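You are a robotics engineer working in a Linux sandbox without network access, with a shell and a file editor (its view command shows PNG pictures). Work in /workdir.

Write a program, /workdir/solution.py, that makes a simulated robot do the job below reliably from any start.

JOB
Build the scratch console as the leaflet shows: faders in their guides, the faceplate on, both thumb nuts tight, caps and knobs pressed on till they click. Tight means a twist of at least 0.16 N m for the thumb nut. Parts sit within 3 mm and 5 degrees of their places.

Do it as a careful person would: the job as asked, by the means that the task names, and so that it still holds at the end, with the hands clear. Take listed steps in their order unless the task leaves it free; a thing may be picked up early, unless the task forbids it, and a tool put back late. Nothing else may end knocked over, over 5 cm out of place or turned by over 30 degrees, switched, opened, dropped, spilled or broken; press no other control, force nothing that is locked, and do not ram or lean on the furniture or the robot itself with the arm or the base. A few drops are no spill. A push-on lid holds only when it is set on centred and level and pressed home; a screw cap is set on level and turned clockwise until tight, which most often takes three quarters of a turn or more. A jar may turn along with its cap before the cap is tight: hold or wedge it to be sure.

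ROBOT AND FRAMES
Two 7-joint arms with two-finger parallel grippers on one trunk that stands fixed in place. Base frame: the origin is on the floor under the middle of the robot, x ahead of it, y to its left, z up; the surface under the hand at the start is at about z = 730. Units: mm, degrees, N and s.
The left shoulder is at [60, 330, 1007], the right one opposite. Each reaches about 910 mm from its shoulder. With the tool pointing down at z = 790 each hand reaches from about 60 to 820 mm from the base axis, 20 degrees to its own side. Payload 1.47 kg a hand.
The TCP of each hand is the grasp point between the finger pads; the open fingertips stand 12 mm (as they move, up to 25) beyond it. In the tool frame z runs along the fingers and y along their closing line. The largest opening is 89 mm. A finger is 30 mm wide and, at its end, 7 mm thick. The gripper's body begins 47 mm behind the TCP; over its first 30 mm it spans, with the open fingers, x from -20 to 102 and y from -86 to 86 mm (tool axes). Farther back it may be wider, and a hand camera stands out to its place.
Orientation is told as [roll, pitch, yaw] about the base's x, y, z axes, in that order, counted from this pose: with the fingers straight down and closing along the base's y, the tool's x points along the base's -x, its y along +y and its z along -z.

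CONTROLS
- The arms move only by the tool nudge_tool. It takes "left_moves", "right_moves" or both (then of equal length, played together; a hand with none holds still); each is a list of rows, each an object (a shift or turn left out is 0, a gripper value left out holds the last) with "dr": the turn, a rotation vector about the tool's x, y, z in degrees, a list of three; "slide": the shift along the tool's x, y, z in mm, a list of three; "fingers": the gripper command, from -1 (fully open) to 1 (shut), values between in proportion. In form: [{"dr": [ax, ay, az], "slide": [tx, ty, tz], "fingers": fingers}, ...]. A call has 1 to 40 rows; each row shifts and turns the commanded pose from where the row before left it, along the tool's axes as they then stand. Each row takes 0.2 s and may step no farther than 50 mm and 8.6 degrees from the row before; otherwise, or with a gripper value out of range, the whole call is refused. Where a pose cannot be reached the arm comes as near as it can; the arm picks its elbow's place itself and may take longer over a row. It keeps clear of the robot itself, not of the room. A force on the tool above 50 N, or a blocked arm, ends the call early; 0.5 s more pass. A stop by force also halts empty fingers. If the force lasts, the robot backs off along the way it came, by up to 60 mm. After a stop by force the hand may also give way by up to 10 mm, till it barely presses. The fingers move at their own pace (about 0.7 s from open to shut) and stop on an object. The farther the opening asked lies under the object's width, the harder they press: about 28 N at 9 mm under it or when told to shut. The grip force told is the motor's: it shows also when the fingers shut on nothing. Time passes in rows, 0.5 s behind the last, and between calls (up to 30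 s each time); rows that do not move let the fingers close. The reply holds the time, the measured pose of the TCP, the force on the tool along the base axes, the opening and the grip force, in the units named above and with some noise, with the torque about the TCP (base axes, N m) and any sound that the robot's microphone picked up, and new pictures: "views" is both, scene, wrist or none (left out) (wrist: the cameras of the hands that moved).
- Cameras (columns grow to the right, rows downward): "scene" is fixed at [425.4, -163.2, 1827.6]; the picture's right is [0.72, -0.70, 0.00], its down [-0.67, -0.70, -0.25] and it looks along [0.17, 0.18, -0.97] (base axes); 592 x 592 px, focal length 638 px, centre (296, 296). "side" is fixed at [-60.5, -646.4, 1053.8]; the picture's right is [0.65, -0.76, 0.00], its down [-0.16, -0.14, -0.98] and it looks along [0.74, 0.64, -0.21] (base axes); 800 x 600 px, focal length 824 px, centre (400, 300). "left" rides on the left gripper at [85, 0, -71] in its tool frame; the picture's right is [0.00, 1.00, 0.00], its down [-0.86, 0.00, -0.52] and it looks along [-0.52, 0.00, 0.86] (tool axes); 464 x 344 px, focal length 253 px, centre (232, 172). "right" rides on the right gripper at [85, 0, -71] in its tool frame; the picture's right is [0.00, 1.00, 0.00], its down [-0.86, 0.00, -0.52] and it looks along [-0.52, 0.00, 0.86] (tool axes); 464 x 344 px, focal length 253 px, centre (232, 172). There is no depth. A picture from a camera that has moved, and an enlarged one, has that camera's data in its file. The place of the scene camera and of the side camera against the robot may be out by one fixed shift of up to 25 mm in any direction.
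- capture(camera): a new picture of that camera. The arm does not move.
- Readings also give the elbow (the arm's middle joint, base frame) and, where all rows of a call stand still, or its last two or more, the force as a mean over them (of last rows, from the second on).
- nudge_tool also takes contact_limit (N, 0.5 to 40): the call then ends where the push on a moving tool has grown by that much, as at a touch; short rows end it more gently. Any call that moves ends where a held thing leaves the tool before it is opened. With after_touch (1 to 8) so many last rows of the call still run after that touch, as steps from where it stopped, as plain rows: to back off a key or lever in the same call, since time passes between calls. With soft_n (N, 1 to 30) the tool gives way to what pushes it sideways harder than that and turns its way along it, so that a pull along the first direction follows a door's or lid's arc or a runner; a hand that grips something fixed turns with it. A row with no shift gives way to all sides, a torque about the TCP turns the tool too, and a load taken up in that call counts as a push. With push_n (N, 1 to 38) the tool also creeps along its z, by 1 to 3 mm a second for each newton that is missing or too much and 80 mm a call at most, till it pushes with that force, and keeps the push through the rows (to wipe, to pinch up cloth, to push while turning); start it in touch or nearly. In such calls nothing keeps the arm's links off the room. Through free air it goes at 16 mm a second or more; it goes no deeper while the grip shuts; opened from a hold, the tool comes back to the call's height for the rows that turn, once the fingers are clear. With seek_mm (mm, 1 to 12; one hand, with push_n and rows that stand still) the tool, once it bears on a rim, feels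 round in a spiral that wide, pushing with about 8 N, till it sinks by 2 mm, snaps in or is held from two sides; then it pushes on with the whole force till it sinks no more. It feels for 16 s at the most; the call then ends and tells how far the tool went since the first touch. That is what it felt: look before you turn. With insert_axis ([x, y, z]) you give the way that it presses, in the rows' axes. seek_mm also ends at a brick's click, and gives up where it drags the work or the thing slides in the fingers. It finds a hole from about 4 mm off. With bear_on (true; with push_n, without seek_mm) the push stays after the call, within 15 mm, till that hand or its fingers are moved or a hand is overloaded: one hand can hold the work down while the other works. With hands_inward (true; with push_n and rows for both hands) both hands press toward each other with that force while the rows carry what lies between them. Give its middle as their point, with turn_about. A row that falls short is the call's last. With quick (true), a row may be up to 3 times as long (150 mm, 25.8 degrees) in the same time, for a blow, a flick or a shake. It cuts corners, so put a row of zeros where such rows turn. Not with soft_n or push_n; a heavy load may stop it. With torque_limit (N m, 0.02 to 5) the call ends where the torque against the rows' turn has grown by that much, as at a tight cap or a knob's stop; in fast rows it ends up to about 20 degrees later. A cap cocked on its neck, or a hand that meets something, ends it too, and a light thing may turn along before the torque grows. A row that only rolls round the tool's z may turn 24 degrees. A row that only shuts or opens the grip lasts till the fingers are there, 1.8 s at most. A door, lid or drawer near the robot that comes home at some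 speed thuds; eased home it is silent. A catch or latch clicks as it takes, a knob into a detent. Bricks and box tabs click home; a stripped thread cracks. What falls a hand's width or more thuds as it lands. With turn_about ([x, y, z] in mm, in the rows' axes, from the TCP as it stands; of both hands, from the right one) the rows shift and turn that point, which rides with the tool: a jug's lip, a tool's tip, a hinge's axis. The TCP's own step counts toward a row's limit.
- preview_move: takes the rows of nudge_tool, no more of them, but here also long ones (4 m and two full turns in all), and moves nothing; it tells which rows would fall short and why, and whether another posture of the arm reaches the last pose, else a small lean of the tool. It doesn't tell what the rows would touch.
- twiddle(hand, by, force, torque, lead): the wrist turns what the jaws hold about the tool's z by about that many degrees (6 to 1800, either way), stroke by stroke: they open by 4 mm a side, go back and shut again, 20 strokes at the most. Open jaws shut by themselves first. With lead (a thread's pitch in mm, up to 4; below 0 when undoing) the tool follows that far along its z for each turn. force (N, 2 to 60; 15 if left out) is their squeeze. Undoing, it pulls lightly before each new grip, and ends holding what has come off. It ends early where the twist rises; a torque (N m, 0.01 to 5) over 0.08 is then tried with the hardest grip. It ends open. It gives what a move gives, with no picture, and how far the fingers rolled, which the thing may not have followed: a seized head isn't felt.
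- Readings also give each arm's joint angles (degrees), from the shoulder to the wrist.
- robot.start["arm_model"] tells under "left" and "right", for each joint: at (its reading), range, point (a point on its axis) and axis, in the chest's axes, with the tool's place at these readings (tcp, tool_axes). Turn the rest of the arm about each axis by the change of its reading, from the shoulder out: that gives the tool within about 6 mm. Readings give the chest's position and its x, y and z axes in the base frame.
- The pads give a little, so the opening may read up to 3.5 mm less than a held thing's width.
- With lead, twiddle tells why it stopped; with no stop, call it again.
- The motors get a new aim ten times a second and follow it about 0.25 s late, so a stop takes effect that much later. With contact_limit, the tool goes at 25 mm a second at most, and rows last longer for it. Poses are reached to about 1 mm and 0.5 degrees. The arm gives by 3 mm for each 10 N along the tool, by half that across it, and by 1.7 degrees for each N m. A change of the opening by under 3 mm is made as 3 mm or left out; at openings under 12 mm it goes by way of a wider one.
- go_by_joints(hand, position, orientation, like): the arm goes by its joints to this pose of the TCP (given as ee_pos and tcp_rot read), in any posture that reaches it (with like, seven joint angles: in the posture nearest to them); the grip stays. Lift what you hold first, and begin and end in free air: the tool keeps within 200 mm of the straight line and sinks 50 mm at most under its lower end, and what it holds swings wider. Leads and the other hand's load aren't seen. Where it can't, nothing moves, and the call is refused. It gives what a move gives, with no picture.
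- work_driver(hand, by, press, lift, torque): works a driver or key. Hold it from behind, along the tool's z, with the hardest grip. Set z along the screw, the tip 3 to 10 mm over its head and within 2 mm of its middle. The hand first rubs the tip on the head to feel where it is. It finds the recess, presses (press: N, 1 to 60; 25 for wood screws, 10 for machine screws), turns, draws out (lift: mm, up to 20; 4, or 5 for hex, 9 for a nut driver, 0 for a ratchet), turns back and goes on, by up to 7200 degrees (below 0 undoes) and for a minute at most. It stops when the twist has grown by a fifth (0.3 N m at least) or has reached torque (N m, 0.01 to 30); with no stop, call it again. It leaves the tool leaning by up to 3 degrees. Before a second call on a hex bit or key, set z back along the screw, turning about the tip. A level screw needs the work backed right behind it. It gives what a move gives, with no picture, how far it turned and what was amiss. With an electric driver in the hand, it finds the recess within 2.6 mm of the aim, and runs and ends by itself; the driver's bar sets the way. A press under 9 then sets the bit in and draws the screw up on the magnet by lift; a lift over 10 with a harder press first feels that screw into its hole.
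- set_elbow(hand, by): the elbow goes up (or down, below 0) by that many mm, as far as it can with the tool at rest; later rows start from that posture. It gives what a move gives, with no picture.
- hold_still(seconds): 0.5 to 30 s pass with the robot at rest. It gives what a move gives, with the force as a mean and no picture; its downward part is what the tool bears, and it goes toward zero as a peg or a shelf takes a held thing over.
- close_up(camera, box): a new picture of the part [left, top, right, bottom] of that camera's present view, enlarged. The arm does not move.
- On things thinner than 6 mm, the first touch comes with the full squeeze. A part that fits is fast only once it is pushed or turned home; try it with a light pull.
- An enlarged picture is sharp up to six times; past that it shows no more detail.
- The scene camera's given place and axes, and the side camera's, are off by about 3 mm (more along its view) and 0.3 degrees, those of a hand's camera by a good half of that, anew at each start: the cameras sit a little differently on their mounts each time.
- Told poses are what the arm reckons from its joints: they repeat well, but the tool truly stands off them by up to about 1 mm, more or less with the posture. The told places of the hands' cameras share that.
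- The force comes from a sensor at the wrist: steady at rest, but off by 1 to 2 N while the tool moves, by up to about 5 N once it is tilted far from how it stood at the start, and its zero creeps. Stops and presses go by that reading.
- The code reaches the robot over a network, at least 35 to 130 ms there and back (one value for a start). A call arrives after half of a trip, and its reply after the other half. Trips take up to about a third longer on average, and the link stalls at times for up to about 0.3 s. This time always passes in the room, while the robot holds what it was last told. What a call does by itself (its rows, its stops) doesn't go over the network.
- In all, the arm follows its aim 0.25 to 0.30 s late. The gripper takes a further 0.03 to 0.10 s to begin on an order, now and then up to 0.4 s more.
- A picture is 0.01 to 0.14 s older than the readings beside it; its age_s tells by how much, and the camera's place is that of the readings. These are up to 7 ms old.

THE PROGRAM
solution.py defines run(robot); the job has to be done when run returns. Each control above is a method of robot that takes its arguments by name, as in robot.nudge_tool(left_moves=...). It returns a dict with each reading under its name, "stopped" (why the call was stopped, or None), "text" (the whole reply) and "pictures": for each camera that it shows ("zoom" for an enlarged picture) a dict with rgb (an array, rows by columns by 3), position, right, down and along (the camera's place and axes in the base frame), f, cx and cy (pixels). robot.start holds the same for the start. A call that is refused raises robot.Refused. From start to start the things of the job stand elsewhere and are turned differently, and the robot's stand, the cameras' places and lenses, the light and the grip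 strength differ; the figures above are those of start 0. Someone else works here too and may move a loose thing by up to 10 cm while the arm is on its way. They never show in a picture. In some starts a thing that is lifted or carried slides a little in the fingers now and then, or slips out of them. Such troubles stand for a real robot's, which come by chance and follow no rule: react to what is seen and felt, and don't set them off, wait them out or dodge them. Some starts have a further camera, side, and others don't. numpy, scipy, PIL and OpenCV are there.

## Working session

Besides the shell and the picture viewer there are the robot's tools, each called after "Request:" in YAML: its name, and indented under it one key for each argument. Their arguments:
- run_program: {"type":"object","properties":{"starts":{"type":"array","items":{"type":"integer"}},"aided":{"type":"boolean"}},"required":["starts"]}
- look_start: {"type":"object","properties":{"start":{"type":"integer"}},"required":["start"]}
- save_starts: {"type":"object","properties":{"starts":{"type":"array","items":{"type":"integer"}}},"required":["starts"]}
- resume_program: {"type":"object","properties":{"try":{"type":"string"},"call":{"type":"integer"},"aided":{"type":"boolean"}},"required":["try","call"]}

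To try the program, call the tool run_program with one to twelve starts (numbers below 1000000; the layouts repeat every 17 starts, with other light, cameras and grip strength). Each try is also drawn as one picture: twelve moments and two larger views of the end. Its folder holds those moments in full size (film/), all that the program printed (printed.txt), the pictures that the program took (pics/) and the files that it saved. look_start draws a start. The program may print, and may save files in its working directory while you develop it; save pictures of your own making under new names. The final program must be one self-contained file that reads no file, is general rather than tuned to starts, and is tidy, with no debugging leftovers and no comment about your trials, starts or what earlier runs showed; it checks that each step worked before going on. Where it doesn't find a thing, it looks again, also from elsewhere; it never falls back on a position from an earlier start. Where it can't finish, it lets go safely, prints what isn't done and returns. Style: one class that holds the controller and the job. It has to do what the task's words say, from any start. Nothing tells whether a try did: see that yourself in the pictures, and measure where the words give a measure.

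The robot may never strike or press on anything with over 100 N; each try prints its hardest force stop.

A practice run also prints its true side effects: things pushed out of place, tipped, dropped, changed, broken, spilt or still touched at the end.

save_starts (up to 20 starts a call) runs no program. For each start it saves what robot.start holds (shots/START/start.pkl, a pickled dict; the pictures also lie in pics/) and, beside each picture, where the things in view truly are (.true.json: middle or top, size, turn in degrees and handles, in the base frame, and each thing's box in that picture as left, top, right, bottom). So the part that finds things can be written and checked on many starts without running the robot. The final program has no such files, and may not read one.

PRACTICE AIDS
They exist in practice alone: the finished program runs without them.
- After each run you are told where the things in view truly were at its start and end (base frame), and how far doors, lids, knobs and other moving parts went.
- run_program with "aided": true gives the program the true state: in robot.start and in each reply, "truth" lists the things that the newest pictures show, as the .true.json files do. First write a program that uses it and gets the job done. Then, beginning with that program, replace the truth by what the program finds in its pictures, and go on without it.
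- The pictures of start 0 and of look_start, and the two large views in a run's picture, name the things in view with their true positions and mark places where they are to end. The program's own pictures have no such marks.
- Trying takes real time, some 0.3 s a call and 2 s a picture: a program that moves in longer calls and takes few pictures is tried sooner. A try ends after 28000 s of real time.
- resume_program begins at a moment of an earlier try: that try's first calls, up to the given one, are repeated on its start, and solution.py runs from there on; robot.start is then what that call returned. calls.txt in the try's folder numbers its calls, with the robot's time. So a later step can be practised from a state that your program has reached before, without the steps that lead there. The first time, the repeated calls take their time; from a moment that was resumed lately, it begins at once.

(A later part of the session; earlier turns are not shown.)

View /workdir/tmp/sc0.png

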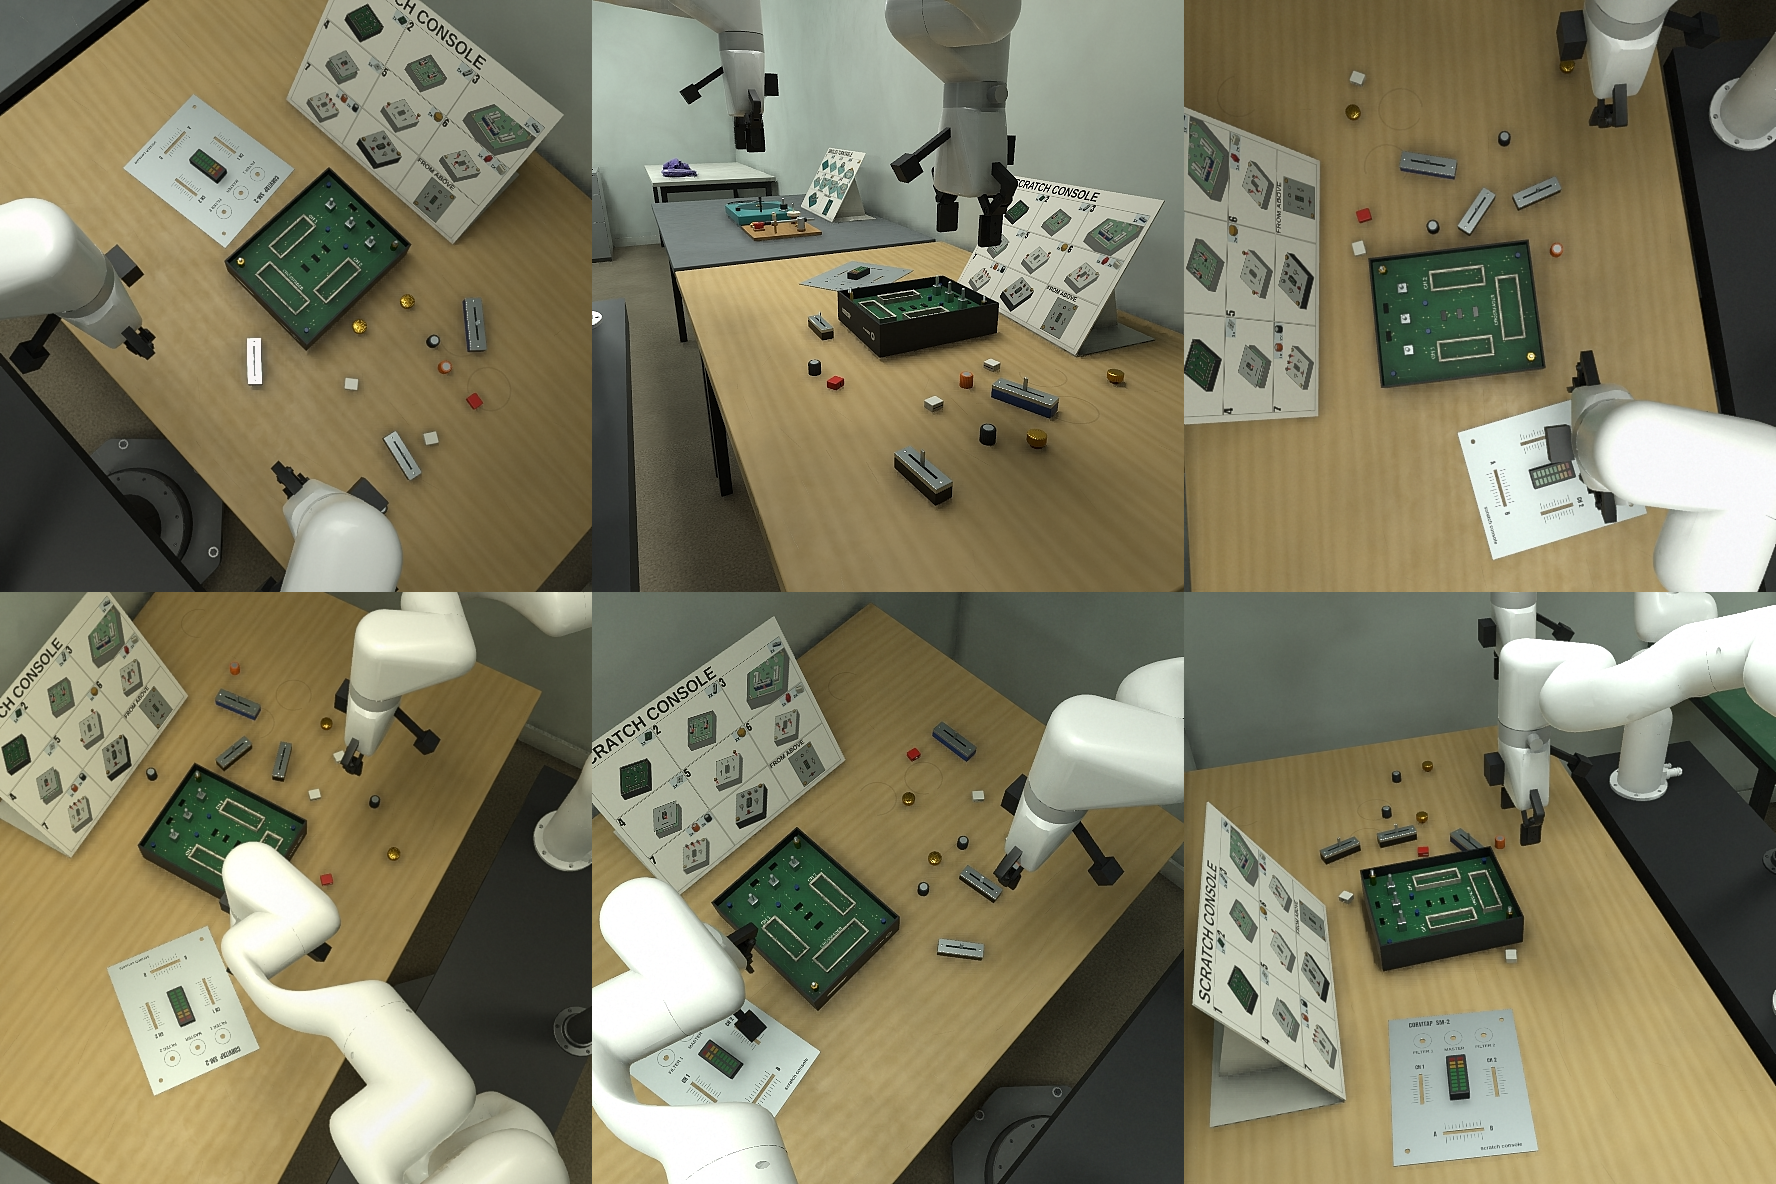

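View /workdir/tmp/sc6.png

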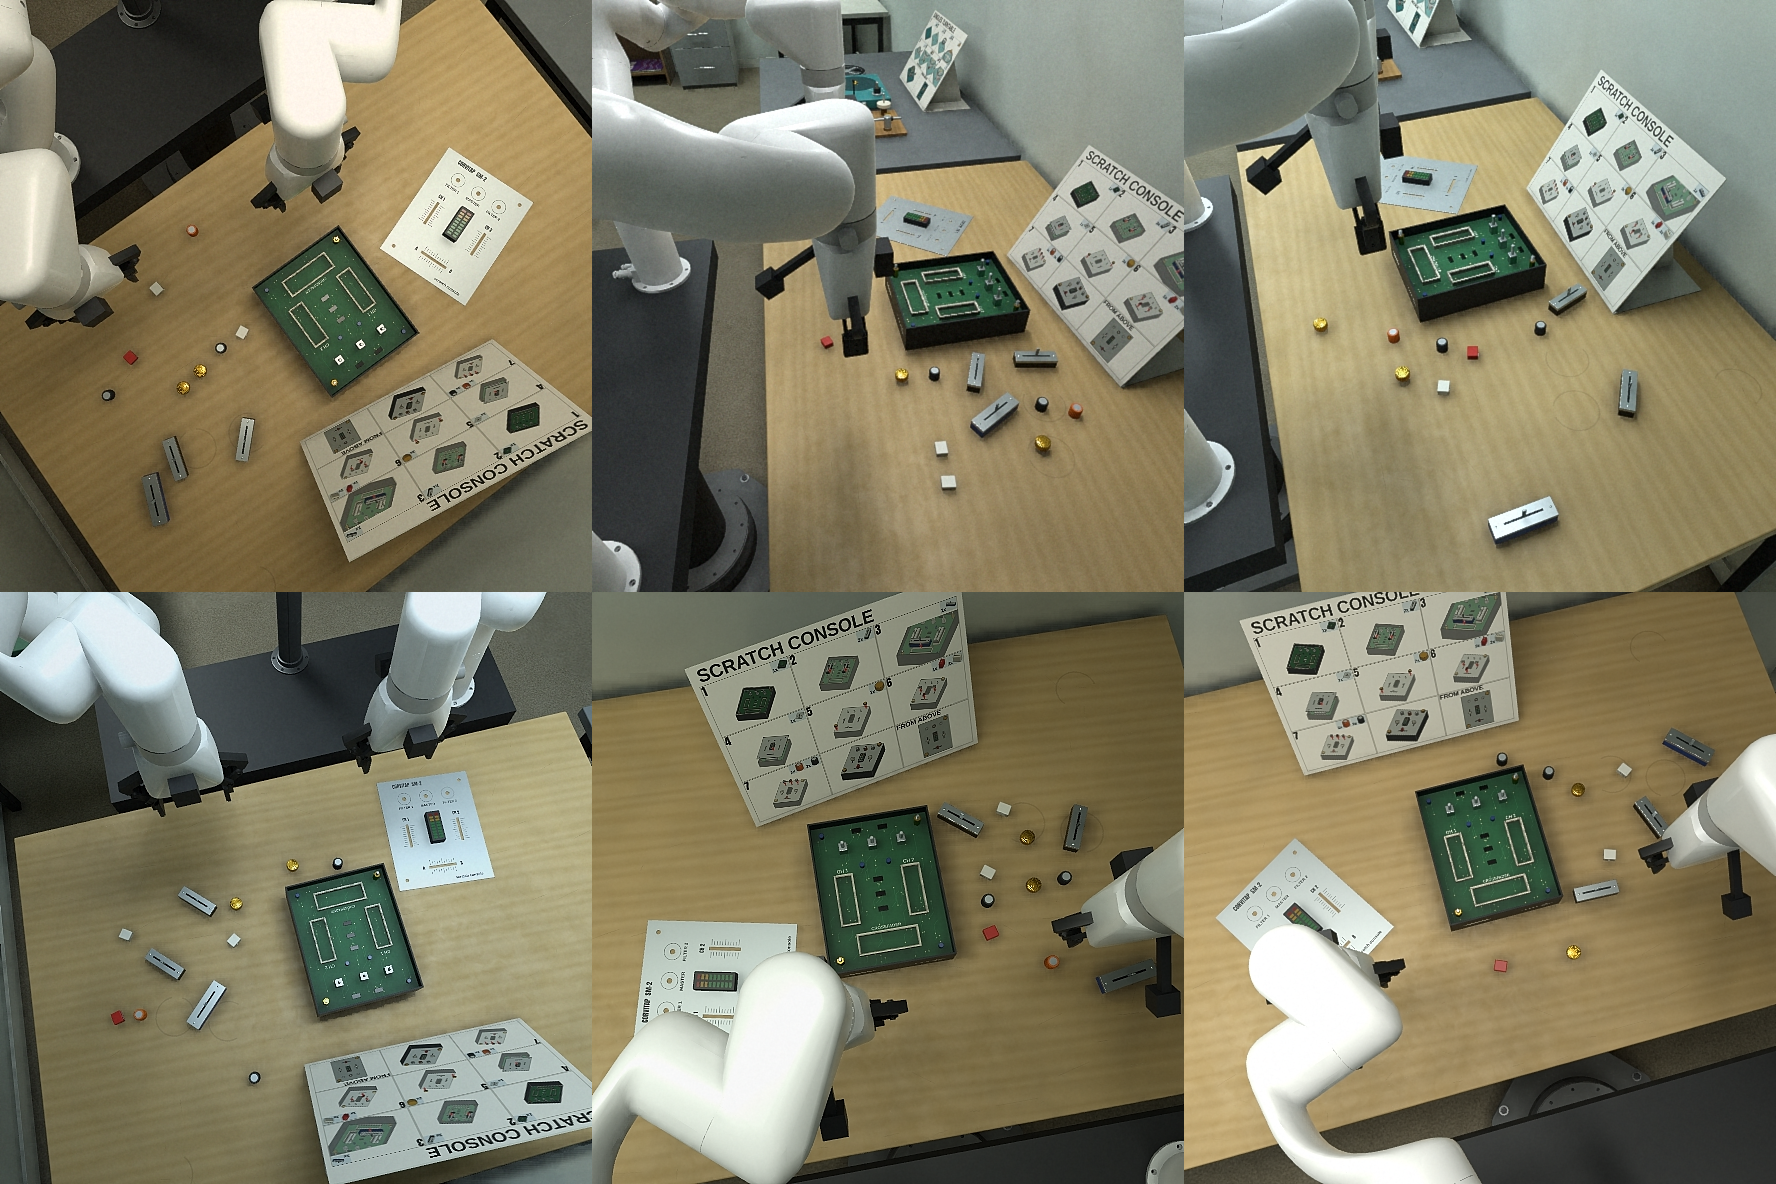

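View /workdir/tmp/sc12.png

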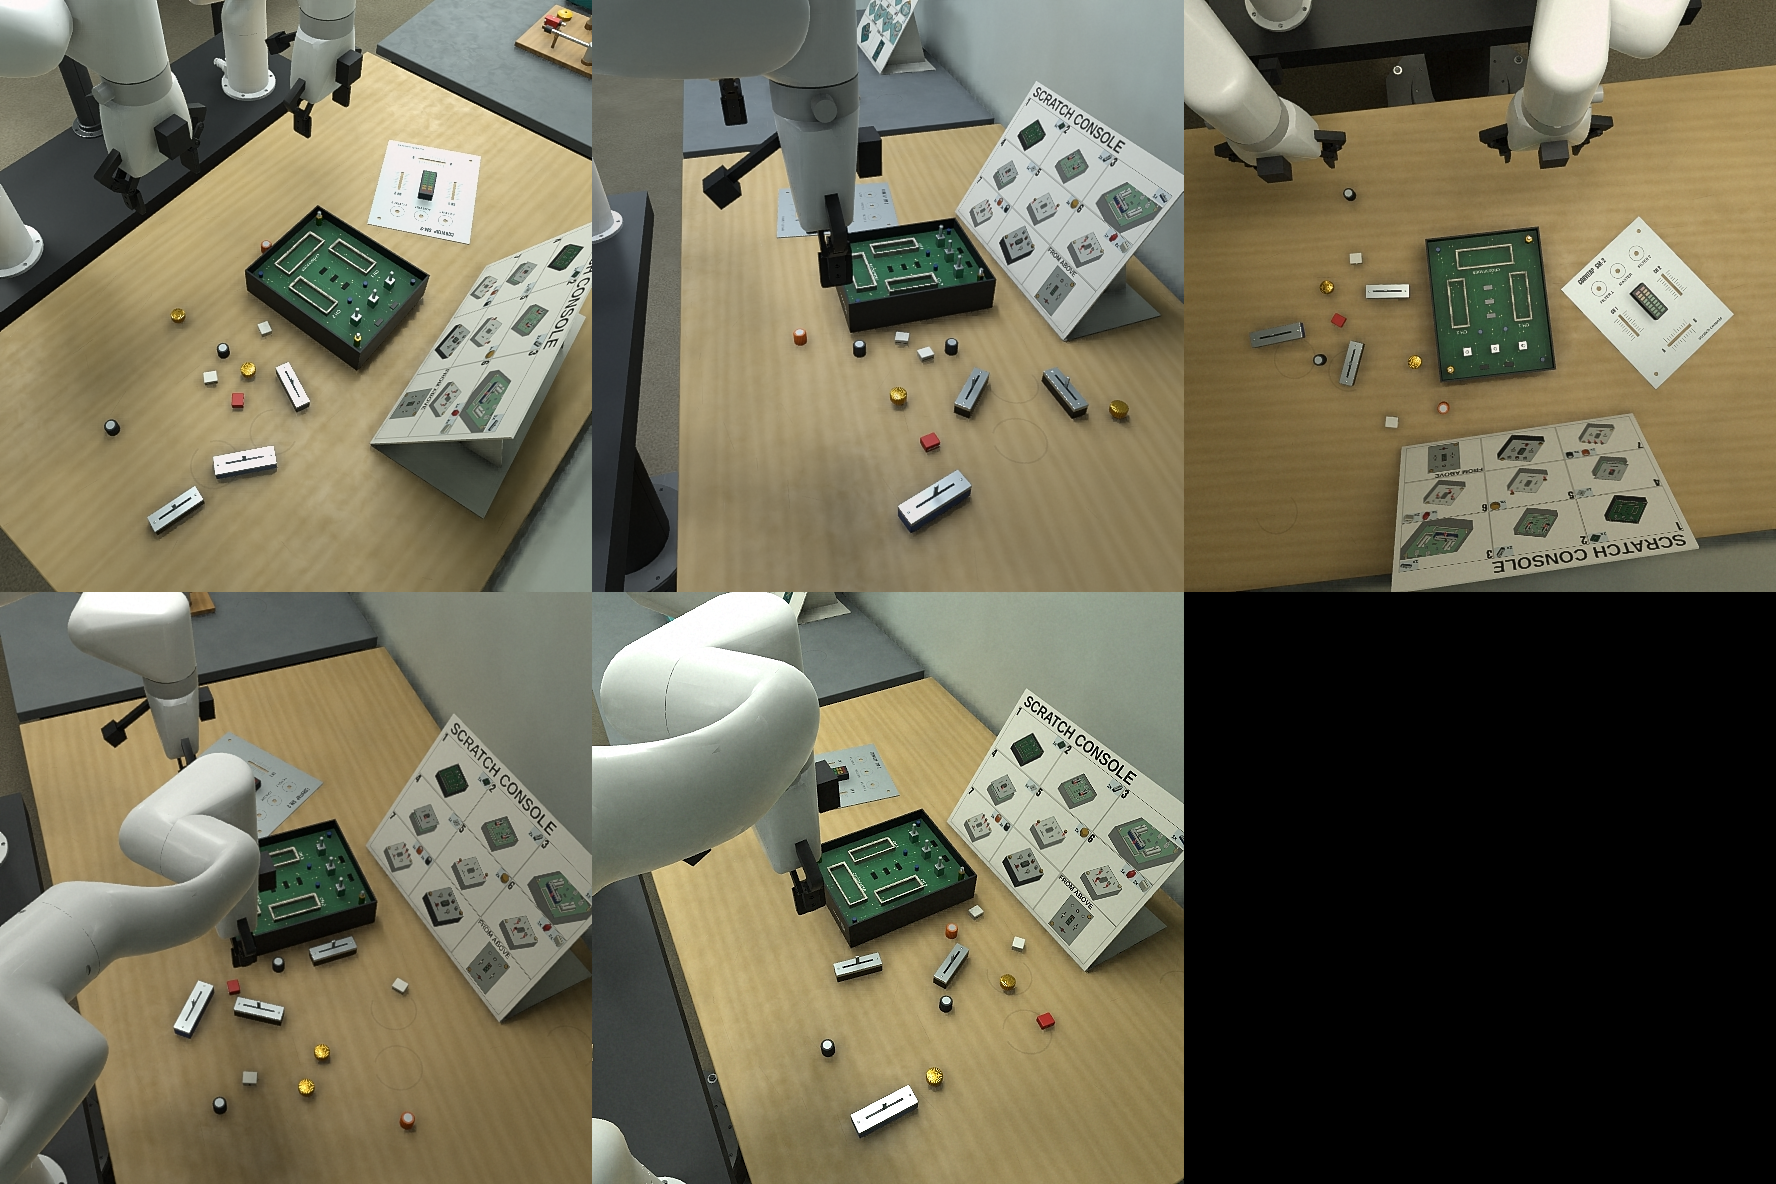

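```bash
cd /workdir; mkdir -p dev; cat > dev/base.py <<'EOF'
import numpy as np, cv2, pickle, json, time
from scipy.spatial.transform import Rotation as Rot
from PIL import Image
R0 = np.diag([-1.0, 1.0, -1.0])
def ori(roll=0, pitch=0, yaw=0):
    return Rot.from_euler('xyz', [roll, pitch, yaw], degrees=True).as_matrix() @ R0
def rpy(R):
    return Rot.from_matrix(R @ R0).as_euler('xyz', degrees=True)
class Bot:
    def __init__(s, robot):
        s.r = robot; s.last = dict(robot.start); s.n = 0
    def upd(s, rep):
        for k, v in rep.items(): s.last[k] = v
        return rep
    def pose(s, h):
        return np.array(s.last[h + '_ee_pos'], float), ori(*s.last[h + '_tcp_rot'])
    def rows(s, p0, Ra, p1, Rb, step=45, ang=8, fingers=None):
        rv = Rot.from_matrix(Ra.T @ Rb).as_rotvec()
        n = int(max(1, np.ceil(np.linalg.norm(p1 - p0) / step), np.ceil(np.degrees(np.linalg.norm(rv)) / ang)))
        out = []
        for i in range(n):
            Ri = Ra @ Rot.from_rotvec(rv * i / n).as_matrix()
            row = dict(slide=(Ri.T @ (p1 - p0) / n).tolist(), dr=np.degrees(rv / n).tolist())
            if fingers is not None: row['fingers'] = fingers
            out.append(row)
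        return out
    def nudge(s, h, rows, **kw):
        return s.upd(s.r.nudge_tool(**{h + '_moves': rows}, **kw))
    def move(s, h, p, R=None, step=45, ang=8, fingers=None, **kw):
        p0, Ra = s.pose(h)
        if R is None: R = Ra
        rows = s.rows(p0, Ra, np.array(p, float), R, step, ang, fingers)
        while rows:
            rep = s.nudge(h, rows[:40], **kw); rows = rows[40:]
            if rep['stopped']: print('stopped', rep['stopped']); break
        p1, R1 = s.pose(h)
        print(h, 'to', np.round(p, 1), np.round(rpy(R), 1), 'at', p1, s.last[h + '_tcp_rot'], s.last[h + '_joint angles'], 'F', s.last[h + '_ft_force'], 'open', s.last[h+'_opening'], 't', s.last['clock'])
        return rep
    def save(s, name, pic, rep=None):
        d = dict(pic); d['readings'] = {k: v for k, v in s.last.items() if k not in ('pictures', 'arm_model')}
        Image.fromarray(np.asarray(pic['rgb']).astype(np.uint8)).save(name + '.png')
        pickle.dump(d, open(name + '.pkl', 'wb'))
    def snap(s, cam, name, box=None):
        if box is None:
            rep = s.upd(s.r.capture(camera=cam)); pic = rep['pictures'][cam]
        else:
            rep = s.upd(s.r.close_up(camera=cam, box=list(box))); pic = rep['pictures']['zoom']
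        s.save(name, pic)
        return pic
def proj(pic, P):
    d = np.asarray(P, float) - pic['position']
    z = d @ pic['along']
    return np.stack([pic['cx'] + pic['f'] * (d @ pic['right']) / z, pic['cy'] + pic['f'] * (d @ pic['down']) / z], -1)
def ray(pic, uv):
    uv = np.asarray(uv, float)
    return pic['along'] + ((uv[..., :1] - pic['cx']) * pic['right'] + (uv[..., 1:] - pic['cy']) * pic['down']) / pic['f']
def onz(pic, uv, z):
    r = ray(pic, uv)
    return pic['position'] + r * ((z - pic['position'][2]) / r[..., 2:])
EOF
cat > dev/e1.py <<'EOF'
def run(robot):
    b = Bot(robot)
    print(robot.start.get('truth'))
    print([m for m in dir(robot) if not m.startswith('_')])
    p = b.snap('side', 'leaf_side', (330, 140, 620, 350)); print(p['rgb'].shape, {k:v for k,v in p.items() if k!='rgb'})
    print(b.last['text'])
    b.move('left', [400, 330, 1070])
    b.move('right', [640, 0, 1000], ori(0, -25, 0))
    print(b.last['text'])
    p = b.snap('right', 'leaf_r')
    for i, box in enumerate([(0,100,232,272),(116,100,348,272),(232,100,464,272),(0,172,232,344),(116,172,348,344),(232,172,464,344)]):
        p = b.snap('right', 'leaf_r%d' % i, box); print(p['rgb'].shape, {k:v for k,v in p.items() if k!='rgb'})
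    b.move('right', [640, 50, 900], ori(0, 0, 0))
    p = b.snap('right', 'ch')
    p = b.snap('right', 'ch_z', (0,0,464,344)); print(p['rgb'].shape, {k:v for k,v in p.items() if k!='rgb'})
    print(b.last['text'])
EOF
cat dev/base.py dev/e1.py > solution.py
```

```text
(no output)
```

Request:
run_program:
  starts: [0]
  aided: true

```text
start 0: the program ran to its end; ended at 8 s after 13 calls; force stops 0; side effects: none; picture: runs/002_start0/film.png
truly, at the start (base frame, mm): channel fader middle [546.0, -285.0, 751.0], turned 167.0 degrees; channel fader middle [478.0, -3.0, 751.0], turned -42.0 degrees; crossfader middle [797.0, -221.0, 751.0], turned -42.0 degrees; faceplate middle [665.0, 322.0, 740.0], turned -173.0 degrees; channel fader cap middle [570.0, -144.0, 736.0], turned 129.0 degrees; channel fader cap middle [602.0, -300.0, 736.0], turned 147.0 degrees; crossfader cap middle [700.0, -309.0, 736.0], turned 80.0 degrees; thumb nut middle [651.0, -85.0, 739.0], turned 5.0 degrees; thumb nut middle [743.0, -111.0, 739.0], turned -20.0 degrees; filter knob middle [463.0, -317.0, 740.0], turned -91.0 degrees; master knob middle [706.0, -235.0, 740.0], turned -176.0 degrees; filter knob middle [725.0, -191.0, 740.0], turned 47.0 degrees; console chassis middle [680.0, 50.0, 773.0], turned -90.0 degrees
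truly, at the end (base frame, mm): channel fader middle [546.0, -285.0, 751.0], turned 167.0 degrees; channel fader middle [478.0, -3.0, 751.0], turned -42.0 degrees; crossfader middle [797.0, -221.0, 751.0], turned -42.0 degrees; faceplate middle [665.0, 322.0, 740.0], turned -173.0 degrees; channel fader cap middle [570.0, -144.0, 736.0], turned 129.0 degrees; channel fader cap middle [602.0, -300.0, 736.0], turned 147.0 degrees; crossfader cap middle [700.0, -309.0, 736.0], turned 80.0 degrees; thumb nut middle [651.0, -85.0, 739.0], turned 5.0 degrees; thumb nut middle [743.0, -111.0, 739.0], turned -20.0 degrees; filter knob middle [463.0, -317.0, 740.0], turned -91.0 degrees; master knob middle [706.0, -235.0, 740.0], turned -176.0 degrees; filter knob middle [725.0, -191.0, 740.0], turned 47.0 degrees; console chassis middle [680.0, 50.0, 773.0], turned -90.0 degrees; console leaflet middle [971.0, 119.0, 863.0], turned -88.0 degrees

left_finger_force: 0.2
left_joint angles: [40.2, -32.4, -30.0, 125.0, -15.6, 84.0, -163.9]
left_elbow: [-14.0, 427.0, 1279.1]
right_ee_pos: [640.2, 0.4, 999.9]
right_tcp_rot: [0.0, -24.7, -0.3]
right_ft_force: [-0.5, 0.7, -0.3]
right_torque: [-0.09, -0.07, -0.04]
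right_opening: 88.8
right_finger_force: 0.1
right_joint angles: [74.3, 33.1, -53.4, 88.9, 18.0, 48.6, -158.1]
right_elbow: [151.0, -162.0, 1235.1]
right joints allow a turn about the tool's z of: [350.0, -30.0]
chest position: [0.1, 0.3, 1006.9]
chest axes: [[1.0, 0.0001, 0.0], [-0.0001, 1.0, 0.0], [0.0, 0.0, 1.0]]
(344, 464, 3) {'position': array([5.3240e+02, 9.0000e-01, 1.0286e+03]), 'right': array([0.0069, 1.    , 0.0019]), 'down': array([ 0.5616, -0.0054,  0.8274]), 'along': array([ 0.8274, -0.0047, -0.5616]), 'f': 506.5, 'cx': 464.0, 'cy': 144.0, 'age_s': 0.052}
(344, 464, 3) {'position': array([ 532.3,    1.1, 1028.6]), 'right': array([0.0069, 1.    , 0.0023]), 'down': array([ 0.5615, -0.0058,  0.8274]), 'along': array([ 0.8274, -0.0044, -0.5615]), 'f': 506.5, 'cx': 232.0, 'cy': 144.0, 'age_s': 0.049}
(344, 464, 3) {'position': array([ 532.2,    1.1, 1028.6]), 'right': array([0.0068, 1.    , 0.0024]), 'down': array([ 0.5615, -0.0058,  0.8274]), 'along': array([ 0.8274, -0.0043, -0.5615]), 'f': 506.5, 'cx': 0.0, 'cy': 144.0, 'age_s': 0.036}
(344, 464, 3) {'position': array([ 532.3,    1.1, 1028.6]), 'right': array([0.0068, 1.    , 0.0023]), 'down': array([ 0.5615, -0.0057,  0.8274]), 'along': array([ 0.8274, -0.0044, -0.5615]), 'f': 506.5, 'cx': 464.0, 'cy': 0.0, 'age_s': 0.026}
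(344, 464, 3) {'position': array([ 532.3,    1.1, 1028.6]), 'right': array([0.0069, 1.    , 0.0023]), 'down': array([ 0.5616, -0.0058,  0.8274]), 'along': array([ 0.8274, -0.0044, -0.5616]), 'f': 506.5, 'cx': 232.0, 'cy': 0.0, 'age_s': 0.05}
(344, 464, 3) {'position': array([ 532.3,    1.1, 1028.6]), 'right': array([0.0068, 1.    , 0.0023]), 'down': array([ 0.5616, -0.0057,  0.8274]), 'along': array([ 0.8274, -0.0044, -0.5616]), 'f': 506.5, 'cx': 0.0, 'cy': 0.0, 'age_s': 0.04}
right to [640  50 900] [0. 0. 0.] at [639.8  50.1 901. ] [0.2, -0.1, 0.2] [48.0, 57.1, -34.7, 47.7, 29.0, 81.5, -157.3] F [0.0, 0.4, 0.2] open 88.8 t 7.6
(344, 464, 3) {'position': array([554. ,  50.3, 971.1]), 'right': array([-3.0e-04,  1.0e+00,  3.3e-03]), 'down': array([ 0.8557, -0.0014,  0.5174]), 'along': array([ 0.5174,  0.003 , -0.8557]), 'f': 253.2, 'cx': 232.0, 'cy': 172.0, 'age_s': 0.042}
1.00 times; it has an f, cx and cy of its own
```

```bash
cd /workdir; ls -R runs/002_start0 | head -70; head -c 6000 runs/002_start0/printed.txt; cat runs/002_start0/calls.txt; ls
```

```text
runs/002_start0:
calls.txt
ch.pkl
ch.png
ch_z.pkl
ch_z.png
film
film.png
leaf_r.pkl
leaf_r.png
leaf_r0.pkl
leaf_r0.png
leaf_r1.pkl
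leaf_r1.png
leaf_r2.pkl
leaf_r2.png
leaf_r3.pkl
leaf_r3.png
leaf_r4.pkl
leaf_r4.png
leaf_r5.pkl
leaf_r5.png
leaf_side.pkl
leaf_side.png
pics
printed.txt
solution.py

runs/002_start0/film:
00_0s.png
01_0s.png
02_0s.png
03_5s.png
04_5s.png
05_5s.png
06_5s.png
07_5s.png
08_5s.png
09_8s.png
10_8s.png
11_8s.png

runs/002_start0/pics:
000_left.json
000_left.png
000_right.json
000_right.png
000_scene.json
000_scene.png
000_side.json
000_side.png
001_zoom.json
001_zoom.png
004_right.json
004_right.png
005_zoom.json
005_zoom.png
006_zoom.json
006_zoom.png
007_zoom.json
007_zoom.png
009_zoom.json
009_zoom.png
010_zoom.json
010_zoom.png
011_zoom.json
011_zoom.png
013_right.json
013_right.png
014_zoom.json
[{'name': 'channel fader', 'centre': [546.0, -285.0, 751.0], 'size': [24.0, 78.0, 43.0], 'yaw': 167.0, 'tilt': 0, 'foot_top_z': [730.0, 773.0]}, {'name': 'channel fader', 'centre': [478.0, -3.0, 751.0], 'size': [24.0, 78.0, 43.0], 'yaw': -42.0, 'tilt': 0, 'foot_top_z': [730.0, 773.0]}, {'name': 'crossfader', 'centre': [797.0, -221.0, 751.0], 'size': [28.0, 92.0, 43.0], 'yaw': -42.0, 'tilt': 0, 'foot_top_z': [730.0, 773.0]}, {'name': 'faceplate', 'centre': [665.0, 322.0, 740.0], 'size': [200.0, 250.0, 20.0], 'yaw': -173.0, 'tilt': 0, 'foot_top_z': [730.0, 750.0]}, {'name': 'channel fader cap', 'centre': [570.0, -144.0, 736.0], 'size': [22.0, 12.0, 19.0], 'yaw': 129.0, 'tilt': 90, 'foot_top_z': [730.0, 742.0]}, {'name': 'channel fader cap', 'centre': [602.0, -300.0, 736.0], 'size': [22.0, 12.0, 19.0], 'yaw': 147.0, 'tilt': 90, 'foot_top_z': [730.0, 742.0]}, {'name': 'crossfader cap', 'centre': [700.0, -309.0, 736.0], 'size': [22.0, 12.0, 19.0], 'yaw': 80.0, 'tilt': 90, 'foot_top_z': [730.0, 742.0]}, {'name': 'thumb nut', 'centre': [651.0, -85.0, 739.0], 'size': [24.0, 24.0, 18.0], 'yaw':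 5.0, 'tilt': 0, 'foot_top_z': [730.0, 748.0]}, {'name': 'thumb nut', 'centre': [743.0, -111.0, 739.0], 'size': [24.0, 24.0, 18.0], 'yaw': -20.0, 'tilt': 0, 'foot_top_z': [730.0, 748.0]}, {'name': 'filter knob', 'centre': [463.0, -317.0, 740.0], 'size': [21.0, 21.0, 20.0], 'yaw': -91.0, 'tilt': 0, 'foot_top_z': [730.0, 750.0]}, {'name': 'master knob', 'centre': [706.0, -235.0, 740.0], 'size': [21.0, 21.0, 20.0], 'yaw': -176.0, 'tilt': 0, 'foot_top_z': [730.0, 750.0]}, {'name': 'filter knob', 'centre': [725.0, -191.0, 740.0], 'size': [21.0, 21.0, 20.0], 'yaw': 47.0, 'tilt': 0, 'foot_top_z': [730.0, 750.0]}, {'name': 'console chassis', 'centre': [680.0, 50.0, 773.0], 'size': [200.0, 250.0, 86.0], 'yaw': -90.0, 'tilt': 0, 'foot_top_z': [730.0, 816.0]}]
['Refused', 'start']
(600, 800, 3) {'position': array([ -60.5, -646.4, 1053.8]), 'right': array([ 0.6505, -0.7595,  0.    ]), 'down': array([-0.1618, -0.1386, -0.977 ]), 'along': array([ 0.7421,  0.6355, -0.213 ]), 'f': 2273.8, 'cx': 193.1, 'cy': 451.7, 'age_s': 0.039}
2.76 times; it has an f, cx and cy of its own
left to [ 400  330 1070] [0.  0.1 0.2] at [ 400.2  330.  1070.4] [-0.2, 0.1, 0.1] [40.3, -32.4, -30.1, 125.0, -15.4, 84.0, -164.0] F [0.0, -0.2, 0.3] open 88.8 t 2.0
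right to [ 640    0 1000] [  0. -25.   0.] at [6.402e+02 4.000e-01 9.999e+02] [0.0, -24.7, -0.3] [74.3, 33.1, -53.4, 88.9, 18.0, 48.6, -158.1] F [-0.5, 0.7, -0.3] open 88.8 t 4.4
clock: 4.4
left_ee_pos: [400.1, 330.0, 1070.3]
left_tcp_rot: [0.0, 0.0, 0.2]
left_ft_force: [0.1, 0.0, 0.0]
left_torque: [-0.01, 0.01, -0.01]
left_opening: 88.8
left_finger_force: 0.2
left_joint angles: [40.2, -32.4, -30.0, 125.0, -15.6, 84.0, -163.9]
left_elbow: [-14.0, 427.0, 1279.1]
right_ee_pos: [640.2, 0.4, 999.9]
right_tcp_rot: [0.0, -24.7, -0.3]
right_ft_force: [-0.5, 0.7, -0.3]
right_torque: [-0.09, -0.07, -0.04]
right_opening: 88.8
right_finger_force: 0.1
right_joint angles: [74.3, 33.1, -53.4, 88.9, 18.0, 48.6, -158.1]
right_elbow: [151.0, -162.0, 1235.1]
right joints allow a turn about the tool's z of: [350.0, -30.0]
chest position: [0.1, 0.3, 1006.9]
chest axes: [[1.0, 0.0001, 0.0], [-0.0001, 1.0, 0.0], [0.0, 0.0, 1.0]]
(344, 464, 3) {'position': array([5.3240e+02, 9.0000e-01, 1.0286e+03]), 'right': array([0.0069, 1.    , 0.0019]), 'down': array([ 0.5616, -0.0054,  0.8274]), 'along': array([ 0.8274, -0.0047, -0.5616]), 'f': 506.5, 'cx': 464.0, 'cy': 144.0, 'age_s': 0.052}
(344, 464, 3) {'position': array([ 532.3,    1.1, 1028.6]), 'right': array([0.0069, 1.    , 0.0023]), 'down': array([ 0.5615, -0.0058,  0.8274]), 'along': array([ 0.8274, -0.0044, -0.5615]), 'f': 506.5, 'cx': 232.0, 'cy': 144.0, 'age_s': 0.049}
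(344, 464, 3) {'position': array([ 532.2,    1.1, 1028.6]), 'right': array([0.0068, 1.    , 0.0024]), 'down': array([ 0.5615, -0.0058,  0.8274]), 'along': array([ 0.8274, -0.0043, -0.5615]), 'f': 506.5, 'cx': 0.0, 'cy': 144.0, 'age_s': 0.036}
(344, 464, 3) {'position': array([ 532.3,    1.1, 1028.6]), 'right': array([0.0068, 1.    , 0.0023]), 'down': array([ 0.5615, -0.0057,  0.8274]), 'along': array([ 0.8274, -0.0044, -0.5615]), 'f': 506.5, 'cx': 464.0, 'cy': 0.0, 'age_s': 0.026}
(344, 464, 3) {'position': array([ 532.3,    1.1, 1028.6]), 'right': array([0.0069, 1.    , 0.0023]), 'down': array([ 0.5616, -0.0058,  0.8274]), 'along': array([ 0.8274, -0.0044, -0.5616]), 'f': 506.5, 'cx': 232.0, 'cy': 0.0, 'age_s': 0.05}
(344, 464, 3) {'position': array([ 532.3,    1.1, 1028.6]), 'right': array([0.0068, 1.    , 0.0023]), 'down': array([ 0.5616, -0.0057,  0.8274]), 'along': array([ 0.8274, -0.0044, -0.5616]), 'f': 506.5, 'cx': 0.0, 'cy': 0.0, 'age_s': 0.04}
right to [640  50 900] [0. 0. 0.] at [639.8  50.1 901. ] [0.2, -0.1, 0.2] [48.0, 57.1, -34.7, 47.7, 29.0, 81.5, -157.3] F [0.0, 0.4, 0.2] open 88.8 t 7.6
(344, 464, 3) {'position': array([554. ,  50.3, 971.1]), 'right': array([-3.0e-04,  1.0e+00,  3.3e-03]), 'down': array([ 0.8557, -0.0014,  0.5174]), 'along': array([ 0.5174,  0.003 , -0.8557]), 'f': 253.2, 'cx': 232.0, 'cy': 172.0, 'age_s': 0.042}
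1.00 times; it has an f, cx and cy of its own
1 0.1 s close_up
2 2.0 s nudge_tool
3 4.4 s nudge_tool
4 4.5 s capture
5 4.7 s close_up
6 4.9 s close_up
7 5.1 s close_up
8 5.3 s close_up
9 5.5 s close_up
10 5.7 s close_up
11 7.6 s nudge_tool
12 7.7 s capture
13 7.9 s close_up
dev
pics
runs
shots
solution.py
start0
tmp
```

View /workdir/runs/002_start0/film.png

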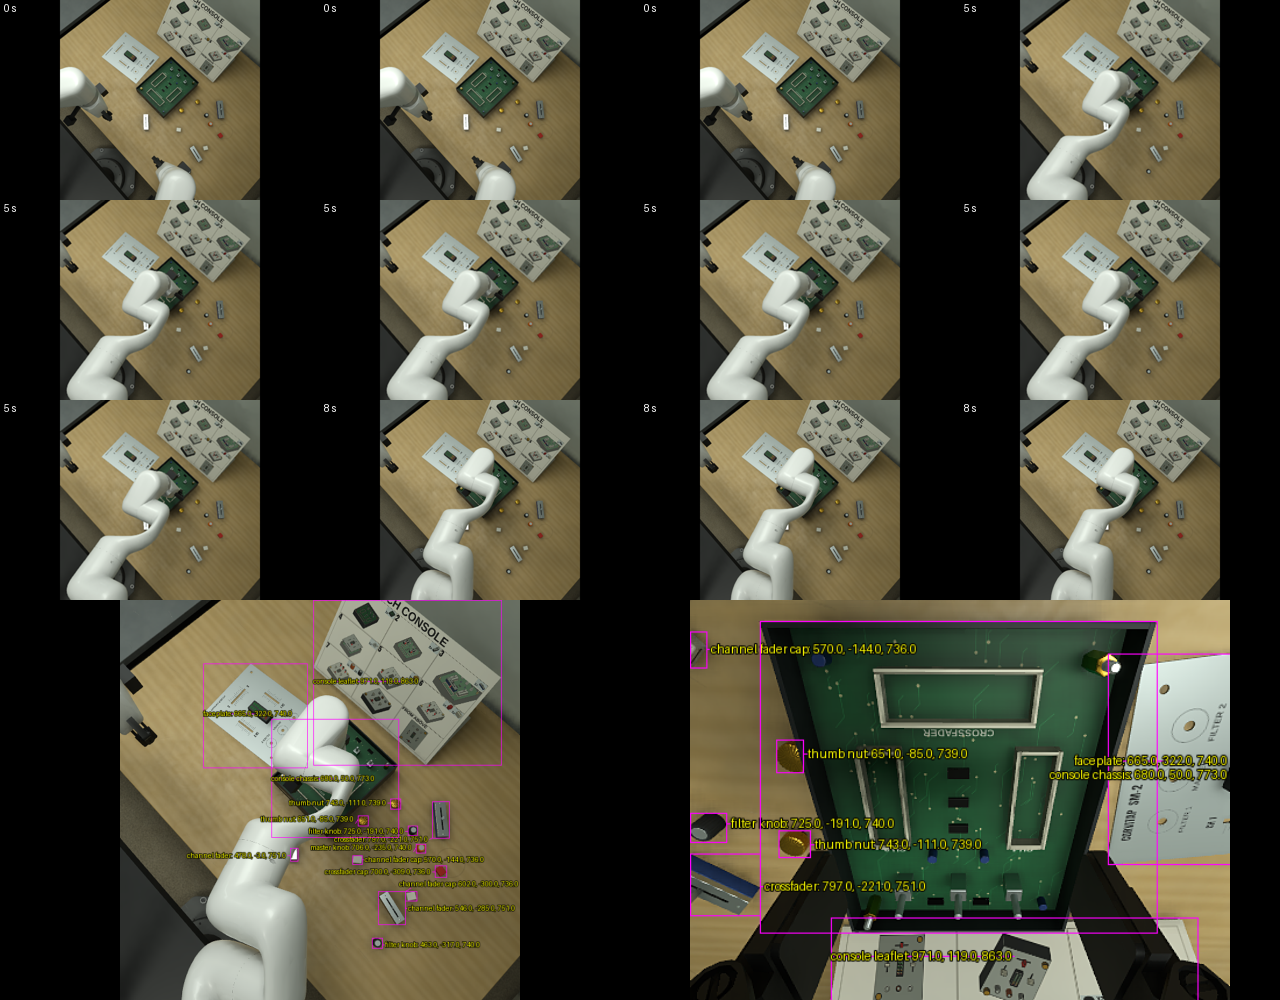

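```bash
cd /workdir; cat > dev/mont.py <<'EOF'
import sys
from PIL import Image, ImageDraw
def mont(out, files, cols=3, scale=1.0, rot=0):
    ims=[Image.open(f).convert('RGB') for f in files]
    ims=[im.rotate(rot,expand=True).resize((int(im.width*scale),int(im.height*scale)),Image.LANCZOS) if rot%180==0 else im for im in ims]
    w=max(i.width for i in ims); h=max(i.height for i in ims)
    rows=(len(ims)+cols-1)//cols
    W=Image.new('RGB',(w*cols,h*rows))
    for i,im in enumerate(ims):
        W.paste(im,((i%cols)*w,(i//cols)*h))
        ImageDraw.Draw(W).text(((i%cols)*w+3,(i//cols)*h+3),files[i].split('/')[-1][:-4],fill=(255,0,255))
    W.save(out)
if __name__=='__main__':
    mont(sys.argv[1], sys.argv[5:], int(sys.argv[2]), float(sys.argv[3]), int(sys.argv[4]))
EOF
cd runs/002_start0; python3 ../../dev/mont.py ../../tmp/m.png 3 1.2 180 leaf_r5.png leaf_r4.png leaf_r3.png leaf_r2.png leaf_r1.png leaf_r0.png
```

```text
(no output)
```

View /workdir/tmp/m.png

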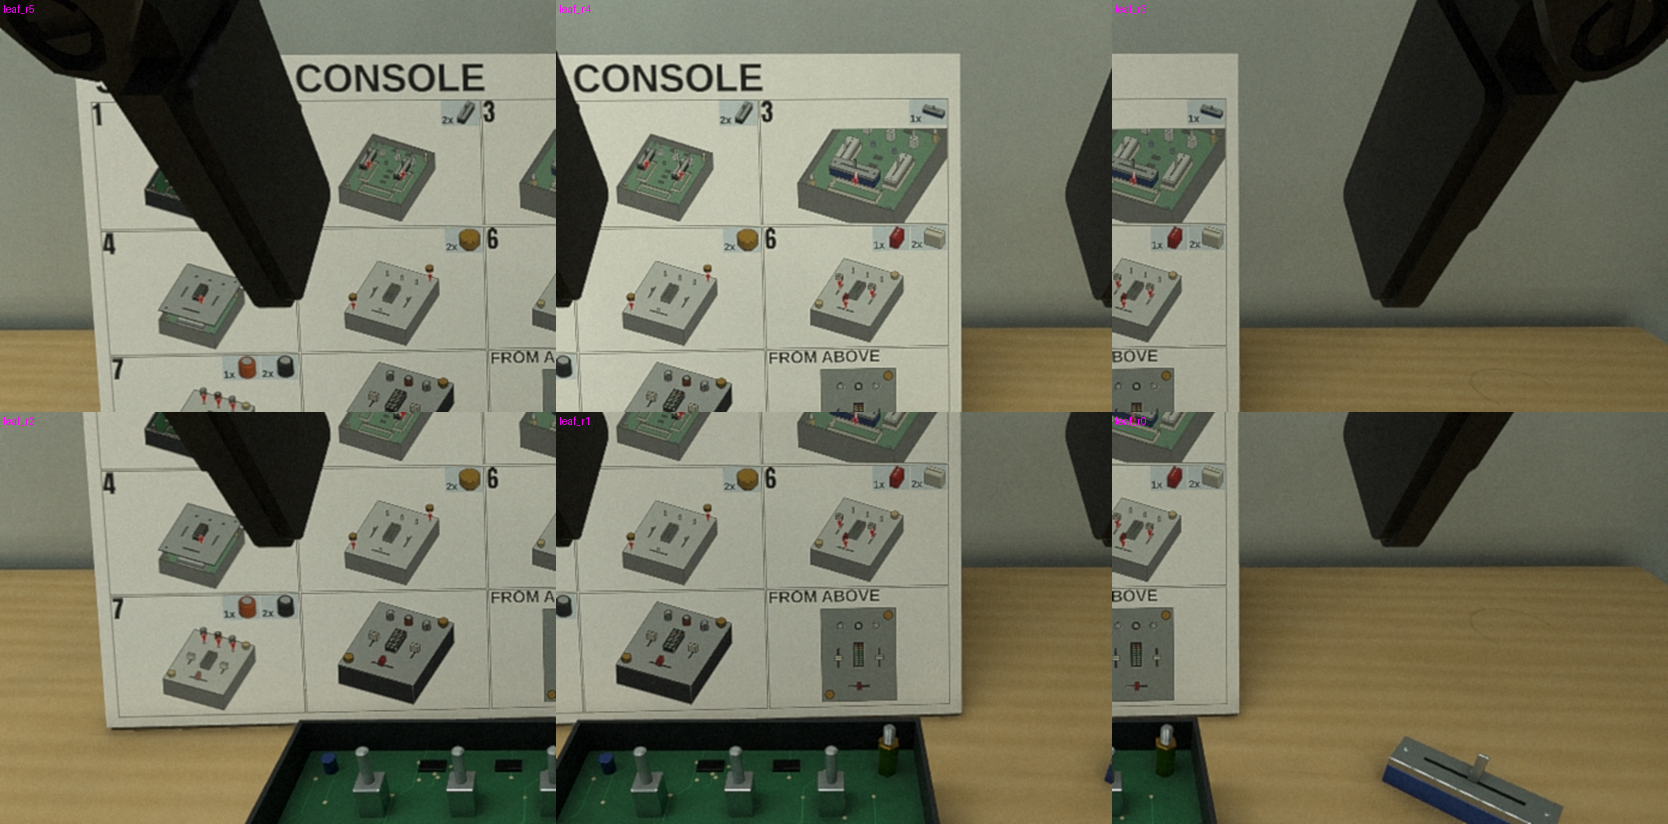

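View /workdir/runs/002_start0/leaf_side.png

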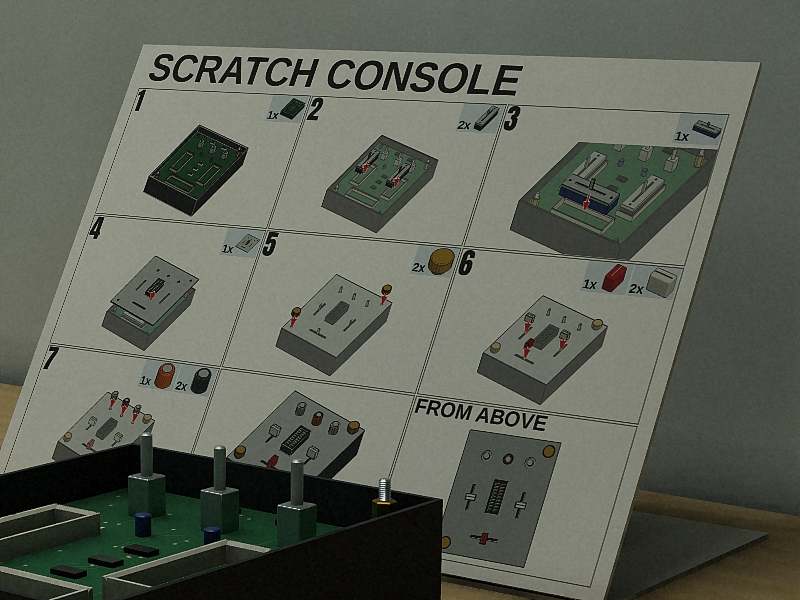

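```bash
cd /workdir; cat > dev/e2.py <<'EOF'
def zoom_at(b, cam, P, mm, name):
    pic = b.last['_pic_'+cam] if False else None
    p, R = b.pose(cam)
    pos = p + R @ np.array([85., 0, -71]); 
    c = dict(position=pos, right=R @ np.array([0,1.,0]), down=R @ np.array([-0.857,0,-0.515]), along=R @ np.array([-0.515,0,0.857]), f=253.2, cx=232, cy=172)
    uv = proj(c, P); d = (np.array(P) - pos) @ c['along']
    hw = max(mm * 253.2 / d / 2, 464 / 12); hh = hw * 344 / 464
    u = np.clip(uv[0], hw, 464 - hw); v = np.clip(uv[1], hh, 344 - hh)
    return b.snap(cam, name, [u - hw, v - hh, u + hw, v + hh])
def run(robot):
    b = Bot(robot)
    b.move('left', [400, 330, 1070])
    b.move('right', [760, 60, 960], ori(0, -30, 0))
    p = b.snap('right', 'leaf_r')
    for i, P in enumerate([(940,-5,780),(940,120,780),(940,240,780),(970,-5,850),(970,120,850)]):
        zoom_at(b, 'right', P, 130, 'leaf%d' % i)
    b.move('right', [640, 50, 900], ori(0, 0, 0))
    p = b.snap('right', 'ch')
    for i, P in enumerate([(595,50,780),(680,0,780),(680,100,780),(755,50,800),(790,-35,800),(570,135,800)]):
        zoom_at(b, 'right', P, 130, 'ch%d' % i)
    print(b.last['text'])
    b.move('right', [560, -285, 900], ori(0, 0, 0))
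    b.move('right', [560, -285, 810], ori(0, 0, 0))
    b.snap('right', 'a')
    zoom_at(b, 'right', (546,-285,750), 110, 'fader')
    zoom_at(b, 'right', (602,-300,736), 50, 'cap1')
    b.move('right', [680, -260, 810], ori(0, 0, 0))
    b.snap('right', 'b')
    zoom_at(b, 'right', (700,-309,736), 50, 'cap2')
    zoom_at(b, 'right', (706,-235,740), 50, 'knob1')
    zoom_at(b, 'right', (725,-191,740), 50, 'knob2')
    zoom_at(b, 'right', (797,-221,750), 120, 'cross')
    zoom_at(b, 'right', (602,-300,736), 50, 'cap1b')
    b.move('right', [640, -130, 860], ori(0, 0, 0))
    b.snap('right', 'c')
    zoom_at(b, 'right', (651,-85,740), 50, 'nut')
    zoom_at(b, 'right', (570,-144,736), 50, 'cap0')
    b.move('right', [660, -300, 860], ori(0, 0, 0))
    b.move('right', [660, -300, 830], ori(0, 0, 120))
    b.snap('right', 'd')
    zoom_at(b, 'right', (602,-300,736), 50, 'cap1c')
    zoom_at(b, 'right', (700,-309,736), 50, 'cap2c')
    zoom_at(b, 'right', (546,-285,750), 110, 'faderc')
    print(b.last['text'])
    b.move('left', [640, 322, 950], ori(0,0,0))
    b.snap('left', 'plate')
    zoom_at(b, 'left', (665,322,740), 110, 'plate_c')
    zoom_at(b, 'left', (665,240,740), 150, 'plate_a')
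    zoom_at(b, 'left', (665,400,740), 150, 'plate_b')
    print(b.last['text'])
EOF
cat dev/base.py dev/e2.py > solution.py
```

```text
(no output)
```

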